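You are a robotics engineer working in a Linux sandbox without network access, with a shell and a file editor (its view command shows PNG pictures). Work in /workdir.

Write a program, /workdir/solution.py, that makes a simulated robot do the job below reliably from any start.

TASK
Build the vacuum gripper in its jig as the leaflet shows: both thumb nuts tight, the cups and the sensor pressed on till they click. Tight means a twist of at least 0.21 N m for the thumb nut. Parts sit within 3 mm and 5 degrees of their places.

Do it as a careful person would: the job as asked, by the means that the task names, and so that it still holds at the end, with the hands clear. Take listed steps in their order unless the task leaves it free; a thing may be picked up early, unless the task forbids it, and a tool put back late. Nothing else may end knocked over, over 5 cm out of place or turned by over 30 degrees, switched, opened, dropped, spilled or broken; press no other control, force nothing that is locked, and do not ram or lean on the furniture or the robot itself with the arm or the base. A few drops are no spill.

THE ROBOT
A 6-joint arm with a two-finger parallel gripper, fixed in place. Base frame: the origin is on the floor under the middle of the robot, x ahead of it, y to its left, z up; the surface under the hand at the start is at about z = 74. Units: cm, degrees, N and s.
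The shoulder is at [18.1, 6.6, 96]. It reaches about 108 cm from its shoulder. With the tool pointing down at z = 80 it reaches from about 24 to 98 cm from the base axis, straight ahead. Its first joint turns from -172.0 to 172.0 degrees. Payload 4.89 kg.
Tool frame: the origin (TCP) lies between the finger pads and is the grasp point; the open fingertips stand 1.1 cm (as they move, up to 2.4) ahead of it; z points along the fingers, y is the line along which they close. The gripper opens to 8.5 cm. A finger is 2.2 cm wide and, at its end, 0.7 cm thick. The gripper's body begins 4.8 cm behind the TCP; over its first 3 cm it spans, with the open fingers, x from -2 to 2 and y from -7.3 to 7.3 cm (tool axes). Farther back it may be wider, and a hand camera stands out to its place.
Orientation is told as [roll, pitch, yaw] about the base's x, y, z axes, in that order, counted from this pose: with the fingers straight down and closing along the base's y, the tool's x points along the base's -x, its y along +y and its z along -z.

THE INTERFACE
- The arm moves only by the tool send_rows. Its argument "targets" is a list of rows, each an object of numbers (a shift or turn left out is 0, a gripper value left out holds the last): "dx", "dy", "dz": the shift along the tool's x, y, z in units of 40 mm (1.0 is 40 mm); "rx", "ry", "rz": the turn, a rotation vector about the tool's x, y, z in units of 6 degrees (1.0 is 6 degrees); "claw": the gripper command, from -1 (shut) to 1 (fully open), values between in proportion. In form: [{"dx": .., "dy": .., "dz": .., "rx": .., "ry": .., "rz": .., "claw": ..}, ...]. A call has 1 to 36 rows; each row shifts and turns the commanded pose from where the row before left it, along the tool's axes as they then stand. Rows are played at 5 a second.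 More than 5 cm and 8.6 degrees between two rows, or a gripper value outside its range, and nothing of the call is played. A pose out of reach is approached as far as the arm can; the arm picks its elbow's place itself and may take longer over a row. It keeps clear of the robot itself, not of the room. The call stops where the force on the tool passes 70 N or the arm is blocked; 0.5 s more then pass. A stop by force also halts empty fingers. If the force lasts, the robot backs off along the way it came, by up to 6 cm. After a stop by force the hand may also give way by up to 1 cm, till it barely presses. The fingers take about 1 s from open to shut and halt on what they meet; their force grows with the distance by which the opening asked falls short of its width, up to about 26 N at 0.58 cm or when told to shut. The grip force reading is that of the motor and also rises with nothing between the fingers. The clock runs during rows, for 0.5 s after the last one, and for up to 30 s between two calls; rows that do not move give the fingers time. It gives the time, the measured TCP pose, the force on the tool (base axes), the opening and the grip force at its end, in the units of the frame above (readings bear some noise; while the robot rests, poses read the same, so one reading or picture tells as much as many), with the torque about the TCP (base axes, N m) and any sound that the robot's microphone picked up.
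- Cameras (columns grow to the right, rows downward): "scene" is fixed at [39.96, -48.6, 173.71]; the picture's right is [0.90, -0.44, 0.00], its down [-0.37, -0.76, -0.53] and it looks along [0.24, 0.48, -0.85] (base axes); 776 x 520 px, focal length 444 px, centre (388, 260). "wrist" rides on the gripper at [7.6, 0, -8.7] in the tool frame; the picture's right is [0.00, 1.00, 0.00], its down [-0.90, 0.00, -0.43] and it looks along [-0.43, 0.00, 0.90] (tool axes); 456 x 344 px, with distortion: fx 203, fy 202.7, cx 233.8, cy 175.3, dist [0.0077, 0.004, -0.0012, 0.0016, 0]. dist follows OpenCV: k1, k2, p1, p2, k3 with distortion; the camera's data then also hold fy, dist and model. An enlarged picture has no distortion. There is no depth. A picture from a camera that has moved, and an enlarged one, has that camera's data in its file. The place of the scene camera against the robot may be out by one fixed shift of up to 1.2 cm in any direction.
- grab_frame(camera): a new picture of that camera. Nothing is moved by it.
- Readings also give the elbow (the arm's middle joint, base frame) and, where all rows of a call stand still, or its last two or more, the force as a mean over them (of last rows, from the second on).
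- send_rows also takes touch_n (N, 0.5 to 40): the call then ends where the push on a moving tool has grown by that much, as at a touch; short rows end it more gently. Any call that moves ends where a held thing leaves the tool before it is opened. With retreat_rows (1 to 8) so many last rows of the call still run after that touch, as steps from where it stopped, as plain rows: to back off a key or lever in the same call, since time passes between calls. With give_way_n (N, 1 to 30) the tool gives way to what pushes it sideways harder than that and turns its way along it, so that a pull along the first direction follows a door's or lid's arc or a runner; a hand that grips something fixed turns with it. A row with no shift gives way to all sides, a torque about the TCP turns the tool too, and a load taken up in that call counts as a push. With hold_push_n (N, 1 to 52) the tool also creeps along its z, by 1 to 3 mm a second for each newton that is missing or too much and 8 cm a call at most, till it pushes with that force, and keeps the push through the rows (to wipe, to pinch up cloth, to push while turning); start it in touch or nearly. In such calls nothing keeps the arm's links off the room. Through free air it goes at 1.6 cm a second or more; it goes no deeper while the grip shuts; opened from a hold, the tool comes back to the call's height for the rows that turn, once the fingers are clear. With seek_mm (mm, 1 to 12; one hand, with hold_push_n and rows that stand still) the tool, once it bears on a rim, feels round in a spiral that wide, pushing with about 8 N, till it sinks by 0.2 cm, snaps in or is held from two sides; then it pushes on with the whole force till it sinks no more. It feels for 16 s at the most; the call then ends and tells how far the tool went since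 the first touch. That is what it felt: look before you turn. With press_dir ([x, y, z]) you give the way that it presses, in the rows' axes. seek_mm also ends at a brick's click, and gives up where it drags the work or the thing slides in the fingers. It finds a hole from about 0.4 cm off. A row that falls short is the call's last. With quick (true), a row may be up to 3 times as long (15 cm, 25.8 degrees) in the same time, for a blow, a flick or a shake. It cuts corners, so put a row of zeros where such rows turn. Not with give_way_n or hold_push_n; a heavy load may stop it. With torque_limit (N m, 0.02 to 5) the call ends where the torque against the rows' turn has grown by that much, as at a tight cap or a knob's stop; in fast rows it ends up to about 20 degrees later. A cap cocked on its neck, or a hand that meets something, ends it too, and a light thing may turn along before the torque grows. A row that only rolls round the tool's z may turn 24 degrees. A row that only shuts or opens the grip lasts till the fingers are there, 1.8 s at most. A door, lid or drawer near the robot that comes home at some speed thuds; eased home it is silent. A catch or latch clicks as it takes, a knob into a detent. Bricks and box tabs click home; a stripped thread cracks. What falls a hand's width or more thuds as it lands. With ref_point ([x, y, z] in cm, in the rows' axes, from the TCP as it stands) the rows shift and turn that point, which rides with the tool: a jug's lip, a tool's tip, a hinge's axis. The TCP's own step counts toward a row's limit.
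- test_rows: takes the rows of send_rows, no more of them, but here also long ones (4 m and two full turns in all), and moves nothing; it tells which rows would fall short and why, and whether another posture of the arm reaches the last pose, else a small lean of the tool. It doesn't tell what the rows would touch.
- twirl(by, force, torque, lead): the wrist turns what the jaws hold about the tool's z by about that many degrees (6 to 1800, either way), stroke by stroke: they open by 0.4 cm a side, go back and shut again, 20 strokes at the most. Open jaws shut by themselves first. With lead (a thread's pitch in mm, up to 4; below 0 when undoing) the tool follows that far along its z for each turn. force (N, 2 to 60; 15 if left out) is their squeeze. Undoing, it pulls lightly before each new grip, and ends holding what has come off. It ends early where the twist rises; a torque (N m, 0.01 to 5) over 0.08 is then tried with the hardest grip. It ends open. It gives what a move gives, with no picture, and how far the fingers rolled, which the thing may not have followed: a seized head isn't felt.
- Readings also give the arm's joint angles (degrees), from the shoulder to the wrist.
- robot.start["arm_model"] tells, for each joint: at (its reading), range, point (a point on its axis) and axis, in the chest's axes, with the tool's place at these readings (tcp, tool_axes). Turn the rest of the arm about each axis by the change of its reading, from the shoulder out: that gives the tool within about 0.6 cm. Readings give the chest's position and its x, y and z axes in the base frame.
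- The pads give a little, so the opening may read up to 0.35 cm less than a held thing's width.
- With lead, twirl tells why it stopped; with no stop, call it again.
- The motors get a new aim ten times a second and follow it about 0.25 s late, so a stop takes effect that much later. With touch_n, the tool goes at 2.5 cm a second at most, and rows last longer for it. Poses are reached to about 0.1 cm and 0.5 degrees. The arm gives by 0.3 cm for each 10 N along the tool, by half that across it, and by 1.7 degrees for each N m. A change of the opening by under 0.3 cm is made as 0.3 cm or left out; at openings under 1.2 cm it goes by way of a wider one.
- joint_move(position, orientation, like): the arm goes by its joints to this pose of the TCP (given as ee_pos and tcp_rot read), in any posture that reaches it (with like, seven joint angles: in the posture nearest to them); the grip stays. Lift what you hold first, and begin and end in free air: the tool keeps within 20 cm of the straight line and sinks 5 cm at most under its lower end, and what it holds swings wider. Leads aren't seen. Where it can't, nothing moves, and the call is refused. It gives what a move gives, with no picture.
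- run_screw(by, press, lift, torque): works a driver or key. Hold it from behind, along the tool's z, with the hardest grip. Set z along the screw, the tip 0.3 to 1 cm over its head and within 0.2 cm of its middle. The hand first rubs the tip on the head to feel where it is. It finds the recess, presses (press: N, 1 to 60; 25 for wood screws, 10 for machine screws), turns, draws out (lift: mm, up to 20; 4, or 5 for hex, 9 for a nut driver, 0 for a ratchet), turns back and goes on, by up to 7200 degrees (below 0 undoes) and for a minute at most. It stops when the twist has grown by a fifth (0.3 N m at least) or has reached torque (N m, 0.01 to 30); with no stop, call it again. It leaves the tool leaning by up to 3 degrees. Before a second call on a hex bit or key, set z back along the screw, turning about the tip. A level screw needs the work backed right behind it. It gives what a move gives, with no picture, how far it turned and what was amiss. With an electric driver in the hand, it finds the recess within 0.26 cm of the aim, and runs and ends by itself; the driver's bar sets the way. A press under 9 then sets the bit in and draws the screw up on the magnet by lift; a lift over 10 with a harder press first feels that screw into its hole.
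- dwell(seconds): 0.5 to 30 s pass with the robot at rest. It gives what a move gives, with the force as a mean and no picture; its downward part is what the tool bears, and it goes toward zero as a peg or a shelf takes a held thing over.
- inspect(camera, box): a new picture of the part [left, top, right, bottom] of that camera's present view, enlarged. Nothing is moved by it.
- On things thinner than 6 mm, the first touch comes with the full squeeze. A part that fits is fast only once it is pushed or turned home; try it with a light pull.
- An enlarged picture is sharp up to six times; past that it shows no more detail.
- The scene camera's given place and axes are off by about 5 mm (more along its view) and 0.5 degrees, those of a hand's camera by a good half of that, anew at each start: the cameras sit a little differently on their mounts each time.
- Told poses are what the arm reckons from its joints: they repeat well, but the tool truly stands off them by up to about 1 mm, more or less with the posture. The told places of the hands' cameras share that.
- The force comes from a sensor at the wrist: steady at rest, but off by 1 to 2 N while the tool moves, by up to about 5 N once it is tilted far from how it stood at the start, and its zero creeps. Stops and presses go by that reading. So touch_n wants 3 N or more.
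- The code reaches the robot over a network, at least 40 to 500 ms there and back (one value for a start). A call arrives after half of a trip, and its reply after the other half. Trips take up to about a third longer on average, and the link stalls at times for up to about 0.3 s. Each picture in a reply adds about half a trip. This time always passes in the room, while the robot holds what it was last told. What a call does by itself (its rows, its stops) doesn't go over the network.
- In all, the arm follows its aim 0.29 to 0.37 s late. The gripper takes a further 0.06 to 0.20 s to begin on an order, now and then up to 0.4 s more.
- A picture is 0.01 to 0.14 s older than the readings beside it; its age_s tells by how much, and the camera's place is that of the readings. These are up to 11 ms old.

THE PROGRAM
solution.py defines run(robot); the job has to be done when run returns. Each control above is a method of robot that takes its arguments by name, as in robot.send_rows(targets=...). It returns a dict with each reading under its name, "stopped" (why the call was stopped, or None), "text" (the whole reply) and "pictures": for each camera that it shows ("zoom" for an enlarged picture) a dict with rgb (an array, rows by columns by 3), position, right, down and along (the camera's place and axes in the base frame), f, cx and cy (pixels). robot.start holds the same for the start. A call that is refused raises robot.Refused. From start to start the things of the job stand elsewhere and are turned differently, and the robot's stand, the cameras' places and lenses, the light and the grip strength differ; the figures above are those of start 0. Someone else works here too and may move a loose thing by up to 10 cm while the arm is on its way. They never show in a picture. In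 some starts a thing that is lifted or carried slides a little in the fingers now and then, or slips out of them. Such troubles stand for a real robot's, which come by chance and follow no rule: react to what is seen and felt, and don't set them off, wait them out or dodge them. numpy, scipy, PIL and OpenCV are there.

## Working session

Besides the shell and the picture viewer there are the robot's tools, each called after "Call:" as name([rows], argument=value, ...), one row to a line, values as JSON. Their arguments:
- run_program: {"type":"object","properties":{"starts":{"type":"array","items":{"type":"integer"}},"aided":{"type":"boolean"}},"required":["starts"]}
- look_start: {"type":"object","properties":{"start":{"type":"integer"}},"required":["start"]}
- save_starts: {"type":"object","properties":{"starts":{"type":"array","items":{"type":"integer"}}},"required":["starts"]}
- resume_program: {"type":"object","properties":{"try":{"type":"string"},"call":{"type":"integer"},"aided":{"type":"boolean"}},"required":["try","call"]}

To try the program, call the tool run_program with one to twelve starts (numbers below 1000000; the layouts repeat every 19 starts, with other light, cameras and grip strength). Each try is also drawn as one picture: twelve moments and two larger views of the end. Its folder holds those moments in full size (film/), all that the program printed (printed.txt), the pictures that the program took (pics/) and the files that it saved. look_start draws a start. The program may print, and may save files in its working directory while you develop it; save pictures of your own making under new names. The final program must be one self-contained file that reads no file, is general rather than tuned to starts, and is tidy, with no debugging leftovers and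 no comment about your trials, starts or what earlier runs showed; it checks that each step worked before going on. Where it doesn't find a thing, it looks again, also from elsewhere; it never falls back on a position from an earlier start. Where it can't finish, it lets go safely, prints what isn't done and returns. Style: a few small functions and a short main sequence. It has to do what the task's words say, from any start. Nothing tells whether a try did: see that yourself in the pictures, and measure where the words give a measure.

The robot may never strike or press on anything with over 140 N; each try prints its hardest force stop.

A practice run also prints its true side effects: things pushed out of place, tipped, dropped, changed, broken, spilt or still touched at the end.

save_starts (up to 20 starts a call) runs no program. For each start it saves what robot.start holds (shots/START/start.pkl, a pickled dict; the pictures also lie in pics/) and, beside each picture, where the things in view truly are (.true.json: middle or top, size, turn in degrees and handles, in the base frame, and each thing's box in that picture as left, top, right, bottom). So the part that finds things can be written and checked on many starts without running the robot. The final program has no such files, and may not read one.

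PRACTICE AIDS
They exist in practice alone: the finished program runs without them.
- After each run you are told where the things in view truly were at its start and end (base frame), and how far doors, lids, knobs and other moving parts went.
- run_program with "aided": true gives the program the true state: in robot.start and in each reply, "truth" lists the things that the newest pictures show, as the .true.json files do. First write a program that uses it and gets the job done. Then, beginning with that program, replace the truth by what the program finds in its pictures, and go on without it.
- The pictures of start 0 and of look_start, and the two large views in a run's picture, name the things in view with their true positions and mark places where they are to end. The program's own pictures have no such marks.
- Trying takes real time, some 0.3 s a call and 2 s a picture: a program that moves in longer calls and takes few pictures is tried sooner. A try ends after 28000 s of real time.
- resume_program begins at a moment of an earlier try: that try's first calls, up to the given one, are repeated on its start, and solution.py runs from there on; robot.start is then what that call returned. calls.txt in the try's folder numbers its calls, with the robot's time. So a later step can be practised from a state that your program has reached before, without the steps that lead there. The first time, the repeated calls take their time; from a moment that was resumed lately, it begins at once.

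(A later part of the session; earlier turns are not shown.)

```bash
cd /workdir; cp solution.py bak/clean_v3e.py; n=$(grep -n '> do  nut@-3.4' runs/025_start91/log.txt | cut -d: -f1); sed -n "$((n+12)),+62p" runs/025_start91/log.txt | cut -c1-230
```

```text
  < plan_grasp G(64.83 4.49 76.66|-0.0 -0.0 0.0) o4.1 True s1.20
  . 286 (64.75 4.50 79.86|-0.1 0.2 -0.4) F[ 0.3 -0.4  0.5] w3.96 t475.6 
  . 287 (64.92 4.54 76.70|-0.1 0.1 0.1) F[0.3 0.4 0.8] w3.96 t477.7 
  . 288 (64.92 4.54 76.69|-0.1 0.1 0.1) F[0.  0.5 1. ] w2.72 t479.1 
  fit sight_load nut 0.82 d [ 0. -0.  0.] [ 0. -0.  0.] (64.83 4.53 73.94|-0.1 -0.0 0.0) d139
  . 290 (64.87 4.53 78.66|-0.1 0.2 0.1) F[ 0.1  0.1 -0.9] w2.72 t480.7 
 < take True
 > line_up  nut@-3.4 t481 r625
  . 291 (66.09 -6.49 78.69|-0.2 -0.3 91.3) F[0.2 0.3 0.1] w2.72 t484.3 
  . 292 (77.15 -6.18 88.66|0.1 0.1 91.3) F[0.3 0.2 0.1] w2.72 t486.8 
  fit sight_load nut 0.75 d [-0.01 -0.    0.03] [0.  0.1 0. ] (77.15 -6.25 85.88|0.1 0.1 91.3) d140
  fit sight_stack stack 0.63 d [-0.02 -0.    0.  ] [-0. -0.  0.] (77.01 -2.91 73.95|0.0 0.0 91.4) d141
  . 294 (76.99 -6.35 87.10|0.1 0.1 91.3) F[-0.2  0.2 -0.1] w2.72 t489.6 
  . 295 (77.15 -6.17 87.01|0.1 0.1 91.3) F[-0.2  0.2 -0.1] w2.72 t490.6 
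  . 296 (77.09 -6.24 87.10|-0.2 -0.3 91.8) F[-0.7  0.   0.7] w2.72 t491.7 
  . 297 (77.10 -6.24 87.11|0.1 0.2 91.3) F[0.3 0.  0.1] w2.72 t492.7 
 > lower  nut@-3.4 t493 r645
  < height 2.28
  . 298 (77.02 -6.25 85.53|0.1 0.1 91.2) F[-1.9  0.3  1. ] w2.68 t494.7 
  < height 0.70
  < height 0.70
  < height 0.70
 . 299 (77.10 -6.31 85.51|0.1 0.1 91.2) F[-0.2 -0.2  0.3] w3.92 t496.1 
 > screw_down  nut(77.02 -6.32 82.85|0.0 0.0 0.0) m0.00 t496 r653
  . 300 (77.01 -6.24 85.55|0.1 0.1 91.2) F[ 0.3 -0.6  0.6] w3.92 t497.1 
  . 301 (77.02 -6.42 85.54|-0.2 -0.3 91.7) F[0.5 0.3 0.6] w3.92 t498.1 
  . 302 (77.00 -6.24 85.63|0.1 0.1 91.2) F[ 0.7 -0.1 -0.2] w3.92 t499.2 
  . 303 (77.09 -6.28 85.53|0.1 0.1 91.2) F[0.1 0.1 0.6] w3.92 t500.2 
  . 304 (76.97 -6.40 85.59|-0.2 0.4 91.7) F[ 0.2 -0.2  0.3] w3.92 t501.2 
  . 305 (76.99 -6.33 85.25|0.4 0.2 -167.6) F[ 0.4 -0.5  1. ] w4.12 t570.6 ['fingers rolled: 1160.0', 'strokes: 7']
  . 306 (76.97 -6.32 85.26|0.1 -0.2 -0.1) F[ 0.2 -0.2  0. ] w3.92 t596.9 ['fingers rolled: 58.0', 'strokes: 2', 'stopped: the twist at the wrist rose to the torque asked for']
  . 307 (76.97 -6.34 85.25|0.0 -0.2 -20.5) F[0.2 0.4 0.2] w3.92 t609.9 ['fingers rolled: 13.0', 'strokes: 2', 'stopped: the twist at the wrist rose to the torque asked for']
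  . 308 (76.95 -6.33 89.23|-0.0 -0.3 -20.5) F[-0.4  0.1  0.2] w3.92 t611.4 
 < screw_down False
 > seen_at_seat  nut@-3.4 True t611 r884
  . 309 (77.11 -5.85 91.02|-0.3 -0.1 -90.0) F[ 0.5  0.2 -0.6] w3.92 t614.0 
  fit sight_stack stack 0.61 d [-0.04 -0.06 -0.  ] [ 0.  -0.  -1.3] (76.98 -2.97 73.95|0.0 0.0 90.0) d142
  fit seen_at_seat nut 0.89 d [-0.06  0.01  0.14] [-0. -0. -0.] (76.92 -6.36 82.19|-0.0 0.0 90.0) d143
  < shows_paint 0.87
 < seen_at_seat nut(76.92 -6.36 82.19|-0.0 0.0 90.0) m0.00
> do  nut@3.4 t614 r888
 < plan_grasp G(97.19 28.71 76.66|0.0 -12.0 -0.0) o4.1 False s0.00
 > examine  nut(97.49 28.71 73.95|-0.0 -0.0 0.0) m1.96 0.00 t614 r888
  . 311 (96.00 27.67 87.58|4.9 -15.3 -0.7) F[-0.3  0.6  0.8] w3.92 t618.8 
  update d144 + nut(97.32 28.70 73.95|0.0 -0.0 -0.0) m2.02 - 
 < examine nut(97.32 28.70 73.95|0.0 -0.0 -0.0) m2.02 
 < plan_grasp G(97.02 28.70 76.66|0.0 -12.0 -0.0) o4.1 False s0.00
 > take  nut(97.32 28.70 73.95|0.0 -0.0 -0.0) m2.02  t619 r892
  < plan_grasp G(97.02 28.70 76.66|0.0 -12.0 -0.0) o4.1 False s0.00
  . 313 (96.37 28.71 79.79|0.3 -12.2 -0.2) F[-0.7  0.   0.3] w4.24 t620.9 
  fit measure nut 0.84 d [ 0.01  0.02 -0.  ] [0. 0. 0.] (97.33 28.72 73.95|0.0 0.0 0.0) d145
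  < plan_grasp G(97.03 28.72 76.66|0.0 -12.0 -0.0) o4.1 False s-0.00
  . 315 (96.39 28.69 79.80|-0.1 -11.9 0.4) F[-0.2 -0.2  0.6] w4.20 t622.8 
  . 316 (96.98 28.73 76.69|-0.1 -11.8 -0.1) F[-0.1 -0.3  0.7] w4.20 t624.9 
  . 317 (96.98 28.72 76.68|-0.1 -11.9 -0.1) F[-0.3 -0.3  0.7] w2.80 t626.6 
  fit sight_load nut 0.73 d [-0.    0.01  0.01] [ 0.1  0.1 -0. ] (97.33 28.72 73.94|-0.2 0.1 -0.0) d146
  . 319 (96.97 28.71 78.63|-0.1 -11.8 -0.1) F[-0.5  0.8  0.7] w2.80 t628.2 
 < take False
 > put_down  t628 r903
   < plan_grasp G(63.94 29.05 76.67|-0.0 -0.0 0.0) o4.1 True s1.20
  < plan_rest (63.59 29.04 76.69|179.9 12.0 179.9)
  . 320 (63.56 29.15 78.61|0.1 -12.3 -0.1) F[-0.2 -0.5  1.1] w2.80 t632.4 
  . 321 (63.60 29.01 76.70|0.1 -12.3 -0.1) F[0.1 0.  1.4] w2.80 t634.8 ['stopped in row 7: TOUCH']
```

```bash
cd /workdir; n=$(grep -n '> do  keeper' runs/025_start87/log.txt | cut -d: -f1); sed -n "$n,+85p" runs/025_start87/log.txt | cut -c1-150 | sed 's/ F\[[^]]*\]//; s/ d \[[^]]*\] \[[^]]*\]//'
```

```text
> do  keeper@0 t484 r622
 < plan_grasp G(97.84 -13.33 77.11|-4.0 0.5 89.5) o4.1 False s-0.79
 > examine  keeper(98.00 -13.36 74.99|0.0 -0.0 89.5) m1.82 89.49 t484 r622
  . 282 (94.95 -13.48 97.20|-8.0 0.9 89.4) w2.44 t487.2 
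  fit examine keeper 0.96 (97.92 -13.44 75.01|-1.9 0.3 89.7) d141
  update d142 + keeper(97.92 -13.44 74.99|-0.0 -0.0 89.7) m1.94 - 
 < examine keeper(97.92 -13.44 74.99|-0.0 -0.0 89.7) m1.94 
 < plan_grasp G(97.92 -12.31 76.83|0.0 28.0 89.7) o4.1 False s-0.47
 > take  keeper(97.92 -13.44 74.99|-0.0 -0.0 89.7) m1.94  t487 r627
  < plan_grasp G(97.92 -12.31 76.83|0.0 28.0 89.7) o4.1 False s-0.47
  . 284 (97.87 -10.84 79.69|0.1 28.1 89.8) w4.16 t490.6 
  fit measure keeper 0.99 (97.94 -13.44 75.02|1.4 0.1 89.8) d143
  < plan_grasp G(97.94 -12.31 76.86|-0.0 28.0 89.8) o4.1 False s-0.46
  . 286 (97.99 -10.81 79.66|0.1 28.1 89.9) w4.16 t492.2 
  . 287 (97.92 -12.34 76.86|0.1 28.1 89.8) w4.16 t494.4 
  . 288 (97.89 -12.32 76.80|0.1 28.0 89.5) w2.79 t496.0 
  fit sight_load keeper 0.99 (97.88 -13.50 74.94|0.2 -0.1 89.3) d144
  . 290 (97.94 -12.37 78.87|0.1 28.0 89.5) w2.79 t497.6 
 < take False
 > put_down  t498 r641
  !! plan_rest Setback('there is no room to put the keeper down')
 > recover  t498 r641
  . 291 (97.42 -12.22 83.87|0.1 28.0 89.5) w2.79 t499.5 
  . 292 (96.35 -12.13 90.01|0.1 28.0 89.5) w2.79 t501.4 
  fit sight_load keeper 0.92 (96.31 -13.31 88.14|0.2 -0.1 89.3) d145
  > put_down  t501 r650
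   !! plan_rest Setback('there is no room to put the keeper down')
 > recover  t501 r650
  . 294 (96.35 -12.13 90.96|0.1 28.0 89.5) w2.79 t502.8 
  fit sight_load keeper 0.90 (96.31 -13.30 89.07|0.2 0.0 89.3) d146
  > put_down  t503 r653
   !! plan_rest Setback('there is no room to put the keeper down')
 > recover  t503 r653
  . 296 (95.83 -12.05 91.93|0.1 28.0 89.5) w2.79 t504.2 
  fit sight_load keeper 0.91 (95.80 -13.22 90.02|0.2 0.1 89.3) d147
  > put_down  t504 r656
   !! plan_rest Setback('there is no room to put the keeper down')
 > recover  t504 r656
  . 298 (95.85 -12.04 92.85|0.1 28.0 89.5) w2.79 t505.7 
  fit sight_load keeper 0.93 (95.82 -13.20 90.92|0.2 0.2 89.3) d148
  > put_down  t506 r660
   !! plan_rest Setback('there is no room to put the keeper down')
 > recover  t506 r660
  . 300 (95.87 -12.03 93.92|-0.0 28.0 89.5) w2.79 t507.2 
  fit sight_load keeper 0.94 (95.84 -13.20 91.97|0.1 0.3 89.3) d149
  > put_down  t507 r663
   < plan_rest (74.04 0.17 76.70|-180.0 -28.0 -90.5)
   . 302 (74.12 0.11 78.61|-0.1 28.0 89.5) w2.79 t511.4 
   . 303 (74.08 0.23 76.60|-0.0 28.0 89.5) w2.79 t513.6 
   . 304 (74.08 0.21 76.50|-0.0 28.0 89.5) w3.96 t515.1 
   . 305 (74.02 1.69 79.36|-0.1 28.0 89.5) w3.96 t516.5 
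 > finish_in_place  keeper@0 t516 r676
  > seen_at_seat  keeper@0 t516 r676
   . 306 (86.87 6.97 89.61|0.2 0.1 90.0) w3.96 t519.1 
   fit sight_stack stack 0.60 (86.93 6.95 73.99|0.0 0.0 89.4) d150
   fit seen_at_seat keeper 0.72 (86.99 7.09 84.77|0.0 -0.1 89.4) d151
   < shows_paint 0.00
   . 308 (86.96 6.93 89.63|0.2 -0.1 -90.0) w3.96 t526.1 
   fit sight_stack stack 0.59 (86.98 7.00 73.99|0.0 0.0 89.3) d152
   fit seen_at_seat keeper 0.59 (86.98 7.09 84.72|0.0 -0.0 89.4) d153
   < shows_paint 0.00
   < shows_paint 0.00
 < finish_in_place False
 < plan_grasp G(74.05 -0.94 76.77|0.0 -0.0 89.3) o4.1 True s1.10
 > examine  keeper(74.05 -0.94 74.65|0.1 0.3 89.3) m1.70 89.33 t526 r689
  . 310 (73.97 -1.46 96.96|-0.1 -0.2 89.3) w3.96 t533.8 
  fit examine keeper 0.90 (74.09 -1.02 74.50|-0.1 1.5 89.0) d154
  update d155 + keeper(74.09 -0.95 73.99|0.0 -0.0 88.9) m1.93 - 
 < examine keeper(74.09 -0.95 73.99|0.0 -0.0 88.9) m1.93 
 < plan_grasp G(74.09 -0.95 76.51|0.0 -0.0 88.9) o4.1 True s1.10
 > take  keeper(74.09 -0.95 73.99|0.0 -0.0 88.9) m1.93  t534 r697
  < plan_grasp G(74.09 -0.95 76.51|0.0 -0.0 88.9) o4.1 True s1.10
  . 312 (74.11 -0.98 79.64|0.1 -0.3 88.9) w3.96 t536.9 
  fit measure keeper 1.00 (74.11 -0.96 74.03|-0.1 0.4 89.0) d156
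  < plan_grasp G(74.11 -0.96 76.51|0.0 -0.0 89.0) o4.1 True s1.10
  . 314 (74.12 -0.97 79.76|0.2 0.2 88.9) w3.96 t538.5 
  . 315 (74.12 -0.97 76.50|-0.2 0.4 88.9) w3.96 t540.7 
  . 316 (74.11 -0.96 76.25|-0.1 0.4 88.9) w3.96 t542.4 ['stopped in row 5: TOUCH']
  . 317 (74.09 -0.96 76.37|-0.2 0.2 89.0) w2.79 t543.8 
  fit sight_load keeper 0.96 (74.10 -0.97 74.03|-0.2 0.4 89.0) d157
  . 319 (74.06 -0.95 78.24|-0.2 0.2 89.0) w2.79 t545.5 
 < take True
 > line_up  keeper@0 t546 r711
  . 320 (76.01 7.17 78.33|-0.3 -0.2 89.4) w2.79 t547.6 
  . 321 (86.98 7.00 89.30|0.1 -0.3 89.4) w2.79 t550.3 
  fit sight_load keeper 0.97 (86.98 7.04 86.85|0.1 -0.5 89.4) d158
```

```bash
cd /workdir && wc -l dev/p*.py && cat dev/build.sh
```

```text
  263 dev/p1_shapes.py
  167 dev/p2_vision.py
  254 dev/p3_find.py
  161 dev/p4_arm.py
  368 dev/p5_table.py
  300 dev/p6_task.py
 1513 total
#!/bin/bash
# dev/build.sh [final | extra files...]
cd /workdir
cat dev/p1_shapes.py dev/p2_vision.py dev/p3_find.py dev/p4_arm.py dev/p5_table.py dev/p6_task.py > solution.py
if [ "$1" != final ]; then cat dev/dbg.py "$@" >> solution.py; fi
python3 -m py_compile solution.py && wc -l solution.py
```

```bash
cd /workdir && cat dev/p6_task.py
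```

```text
# ---------------------------------------------------------------- the job

PRESS, TWIST = 26, .3  # N on a cup or the sensor; N m on a nut
PITCH, THREAD = 1.25, .8  # the studs' pitch in mm; how far above its seat a nut takes the thread


def wanted(table, kind):
    """The best seen loose parts of the kind, and whether they are as many as are still needed."""
    needed = sum(step.kind == kind for step in STEPS[table.done:])
    parts = sorted((part for part in table.loose if part.kind == kind), key=lambda part: -part.merit)[:needed]
    return parts, len(parts) == needed


def check_doubtful(table):
    for part in sorted(table.loose, key=lambda part: part.merit)[:6]:
        if part in table.loose and (part.merit < 1.6 or part not in wanted(table, part.kind)[0]):
            table.examine(part)


def find(table, kind):
    """A loose part of the kind and a close picture of it; searches first while any such part is missing."""
    searches = [lambda: check_doubtful(table), lambda: table.survey(7, 34), table.scan_jig,
                lambda: table.survey(-7, 42), lambda: table.survey(0, 28)]
    for _ in range(15):
        parts, complete = wanted(table, kind)
        if searches and not complete:
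            searches.pop(0)()
        elif parts:
            plans = [(part, table.plan_grasp(part)) for part in parts]
            part, grasp = max(plans, key=lambda plan: plan[1].score + 3 * (plan[0].middle[2] > table.level + 3) if plan[1] else -99)
            part, view = table.examine(part, lean_and_yaw(grasp.pose)[3] if grasp else 0)
            if part:
                return part, view
    raise Defeat(f'no {kind} is to be found')


def make_room(table, part):
    """Moves aside a loose neighbour that keeps the fingers from a part."""
    for other in sorted(table.loose, key=lambda other: clearance(part, [other], 8)):
        if other is not part and clearance(part, [other], 8) < 5 and table.plan_grasp(other):
            other, view = table.examine(other)
            if other:
                table.take(other, view)
                table.put_down()
            return
    raise Setback(f'there is no room to take the {part.kind}')


def fetch(table, kind):
    """Ends with a part of the kind in a grip that it can be built in with."""
    for _ in range(6):
        part, view = find(table, kind)
        if table.is_leaning(part):
            table.lay_flat(part)
        elif not table.plan_grasp(part):
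            make_room(table, part)
        elif table.take(part, view):
            return
        else:
            table.put_down()
    raise Setback(f'the {kind} cannot be got into a good grip')


def line_up(table, step):
    """Holds the load just over its place, after a look at both."""
    arm, load = table.arm, table.arm.load
    over = table.seat(step) @ shift(z=step.entry + 2)
    if is_round(load.kind):
        load.pose = load.pose @ turn(z=-heading(DOWN @ load.pose))
    flips = [load.pose @ turn(z=angle) for angle in (0, 180)]
    load.pose = min(flips, key=lambda pose: abs(lean_and_yaw(over @ inv(pose))[3] - lean_and_yaw(arm.pose)[3] - 10))
    table.carry(over @ inv(load.pose))
    view = arm.look(np.vstack([arm.held.corners, arm.held.corners - [0, 0, 2.5]]), .5)
    if table.follow_slide(view) < .35 or tilt(DOWN @ load.pose) > 8:
        raise Setback(f'the {load.kind} has slid in the fingers')
    table.sight_stack(view, table.done, .06, arm.held)
    arm.settle(table.seat(step) @ shift(z=step.entry + .35) @ inv(load.pose))


def height(table, step):
    """How far the load is above its seat."""
    return (inv(table.seat(step)) @ table.arm.held.pose)[2, 3]


def lower(table, step):
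    """Lowers the load as far as the fingers can go with it, feeling for the hole where it meets a rim."""
    arm = table.arm
    overhang = finger_tip(arm.opening) - arm.load.pose[2, 3]
    end = THREAD if step.kind == 'nut' else (overhang + .3) * (overhang > -.05)
    for _ in range(3):
        arm.rise(end - .15 - height(table, step), step=.3, touch_n=7)
        stuck = height(table, step)
        if stuck > end + .22:
            arm.play([{}] * 3, hold_push_n=9)
        if height(table, step) > max(end + .7, stuck - .3):
            arm.play([{}] * 4, hold_push_n=10, seek_mm=3)
        arm.relax()
        if height(table, step) < end + .7:
            return
        if height(table, step) > stuck - .15:
            break
    raise Setback(f'the {step.kind} does not go in')


def push_till_click(arm, **options):
    arm.sounds.clear()
    arm.play([{}] * 8, hold_push_n=PRESS, **options)
    arm.relax()
    return any('snap' in sound or 'click' in sound for sound in arm.sounds)


def press_home(table, step):
    """Presses the load on till it clicks, and lets go."""
    arm = table.arm
    arm.rise(.2 - height(table, step), step=.3, touch_n=5)
    on_rim = height(table, step) > step.entry - .12
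    load, arm.load = arm.load, None
    if not (on_rim and push_till_click(arm, seek_mm=2) or push_till_click(arm)):
        arm.load = load
        table.sight_load(arm.look(arm.held.corners, 1), shifts([0, 0, -1], (.25, .5, .75, 1)), [.05, .03, .12, .2, .6, .2])
        if height(table, step) < step.entry + .15:
            arm.release()
        raise Setback(f'the {step.kind} did not click')
    arm.release()


def hand_over(table, point, opening):
    """The upright hand's pose, its fingers across the jig, with its fingertips at the point."""
    return shift(*point) @ turn(z=np.copysign(1, lean_and_yaw(table.arm.pose)[3]) * 90 + heading(table.stack) - 90) \
        @ DOWN @ shift(z=-finger_tip(opening))


def press_top(table, part):
    """Presses with shut fingers on a part that sits loosely on its place; True if it clicks."""
    arm, top = table.arm, hand_over(table, apply(part.pose, [0, 0, part.shape.size[2]]), 0)
    table.travel(shift(z=1) @ top, .1)
    arm.settle(shift(z=.5) @ top)
    clicked = push_till_click(arm)
    arm.rise(3, step=1.5)
    return clicked


def screw_down(table, nut):
    """Turns a nut that sits on its stud till it is tight; True if it has run down the whole thread."""
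    arm, grip = table.arm, hand_over(table, apply(nut.pose, [0, 0, GRIPS['nut'].tips]), 2.8)
    if arm.pose[2, 3] > grip[2, 3] + 1:
        table.travel(shift(z=2.5) @ grip, 4)
    arm.settle(grip)
    turned = 0
    for _ in range(6):
        reply = arm.read(arm.robot.twirl(by=1800, force=20, torque=TWIST, lead=PITCH))
        turned += reply.get('fingers rolled', 0)
        if 'torque asked for' in reply['text']:
            arm.read(arm.robot.twirl(by=90, force=20, torque=TWIST + .08, lead=PITCH))
            arm.rise(4, step=1.5)
            return turned > 1700
    raise Setback('the nut does not get tight')


def look_at_seat(table, step, yaw):
    """A close picture of the step's place, by which the stack's pose is brought up to date."""
    table.face(apply(table.seat(step), [0, 0, 1]), 17 + SHAPES[step.kind].size[2], yaw, 26)
    view = table.arm.look(Thing(step.kind, table.seat(step)).corners, 3 if is_round(step.kind) else 1)
    table.sight_stack(view, table.done + 1, .15)
    return view


def is_home(table, step, part):
    return bool(part) and abs((inv(table.seat(step)) @ part.pose)[2, 3]) < .35 and tilt(part.pose) < 3


def seen_at_seat(table, step, expected=False):
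    """The step's part as it is seen on or over its seat, or None. One picture does if it shows it home as expected."""
    views, lifts = [], shifts([0, 0, 1], np.arange(.4, step.entry + .4, .4))
    for yaw in np.array([1, -1]) * np.copysign(90, lean_and_yaw(table.arm.pose)[3]):
        views.append(look_at_seat(table, step, yaw))
        part = Thing(step.kind, table.seat(step))
        share = fit_again(views, part, lifts, [.1, .1, .3, .5, .5, .3], table.fixed, .25)
        if min(shows_paint(view, part, table.fixed) for view in views) < .4:
            share = 0
        if expected and share > .7 and is_home(table, step, part):
            break
    if share and not is_round(step.kind):
        share += fit_propped(views, part, table.level, table.fixed)
    return part if share > (.45 if expected and not is_round(step.kind) else .65) else None


def build_in(table, step):
    """Brings the load home and lets go."""
    arm, felt_home = table.arm, False
    line_up(table, step)
    if step.kind in ('cup', 'sensor'):
        press_home(table, step)
        felt_home = True
    else:
        lower(table, step)
        foot = np.r_[arm.held.pose[:2, 3], table.seat(step)[2, 3] + THREAD]
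        arm.release()
    if step.kind == 'nut':
        felt_home = screw_down(table, Thing('nut', shift(*foot)))
    else:
        arm.rise(4, step=1.5)
    if not (is_home(table, step, seen_at_seat(table, step, True)) or felt_home):
        raise Setback(f'the {step.kind} is not home')


def finish_in_place(table, step):
    """Fastens the step's part if it has come to rest on its place; True if it is home. Else it counts as loose."""
    part, fasten = seen_at_seat(table, step), dict(nut=screw_down, cup=press_top, sensor=press_top).get(step.kind)
    if part:
        table.loose = [other for other in table.loose if part.distance(other.middle) > 0]
    if part and fasten:
        if fasten(table, part):
            return True
        part = seen_at_seat(table, step)
    if part and not is_home(table, step, part):
        if step.kind == 'nut':
            raise Setback('the nut is tight before it is down')
        part.merit = 2
        table.loose = merge(table.loose, [part])
    return is_home(table, step, part)


def recover(table):
    """Gets the hand into free air, empty, and takes a new look at what was under it."""
    arm = table.arm
    spot = np.r_[arm.pose[:2, 3], table.level]
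    if not arm.load and .3 < arm.opening < 5:
        arm.release()
    if arm.pose[2, 3] < table.level + 16:
        table.back_off(5)
    arm.move(raised(arm.pose, max(arm.pose[2, 3] + 1, table.level + 16)), step=1.5)
    if arm.load:
        table.follow_slide(arm.look(arm.held.corners, 1))
        table.put_down()
    else:
        table.scan(spot)


def do(table, step):
    for attempt in range(14):
        try:
            if attempt:
                recover(table)
                if finish_in_place(table, step):
                    return
            fetch(table, step.kind)
            return build_in(table, step)
        except Setback as setback:
            print(f'Trying again: {setback}.')
    raise Defeat(f'the {step.kind} could not be built in')


def square_up(table):
    """Brings the gripper back in line by an outer cup if it has been pushed askew; the jig leaves it some play."""
    arm = table.arm
    for _ in range(3):
        askew = {cup: (inv(table.jig.pose) @ table.seat(cup))[1, 3] for cup in (STEPS[-5], STEPS[-2])}
        cup = max(askew, key=lambda cup: abs(askew[cup]))
        if abs(askew[cup]) < .18:
            return
        table.stack = table.stack @ shift(y=-askew[cup] / 2) @ turn(z=-np.degrees(askew[cup] / cup.x / 2))
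        grip = hand_over(table, apply(table.seat(cup), [0, 0, GRIPS['cup'].tips]), 2.8)
        table.travel(shift(z=2.5) @ grip, 4.6)
        arm.settle(grip)
        arm.grip(2.5)
        arm.release()
        arm.rise(4, step=1.5)
        look_at_seat(table, cup, lean_and_yaw(arm.pose)[3])


def withdraw(table):
    """Puts down what is still held and takes the hand clear."""
    arm = table.arm
    with contextlib.suppress(Setback):
        if arm.load:
            recover(table)
    with contextlib.suppress(Setback):
        if arm.load:
            arm.rise(table.level - arm.held.corners[:, 2].min(), step=.4, touch_n=4)
            arm.release()
    with contextlib.suppress(Setback):
        arm.move(raised(arm.pose, table.level + 30))


def run(robot):
    table = Table(Arm(robot))
    try:
        table.locate_jig()
        table.calibrate(table.survey())
        for step in STEPS:
            do(table, step)
            table.done += 1
        square_up(table)
        print('The gripper is built.')
    except (Setback, Defeat, robot.Refused) as trouble:
        print(f'Stopped: {trouble}. Not built in:', ', '.join(step.kind for step in STEPS[table.done:]))
    withdraw(table)
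```

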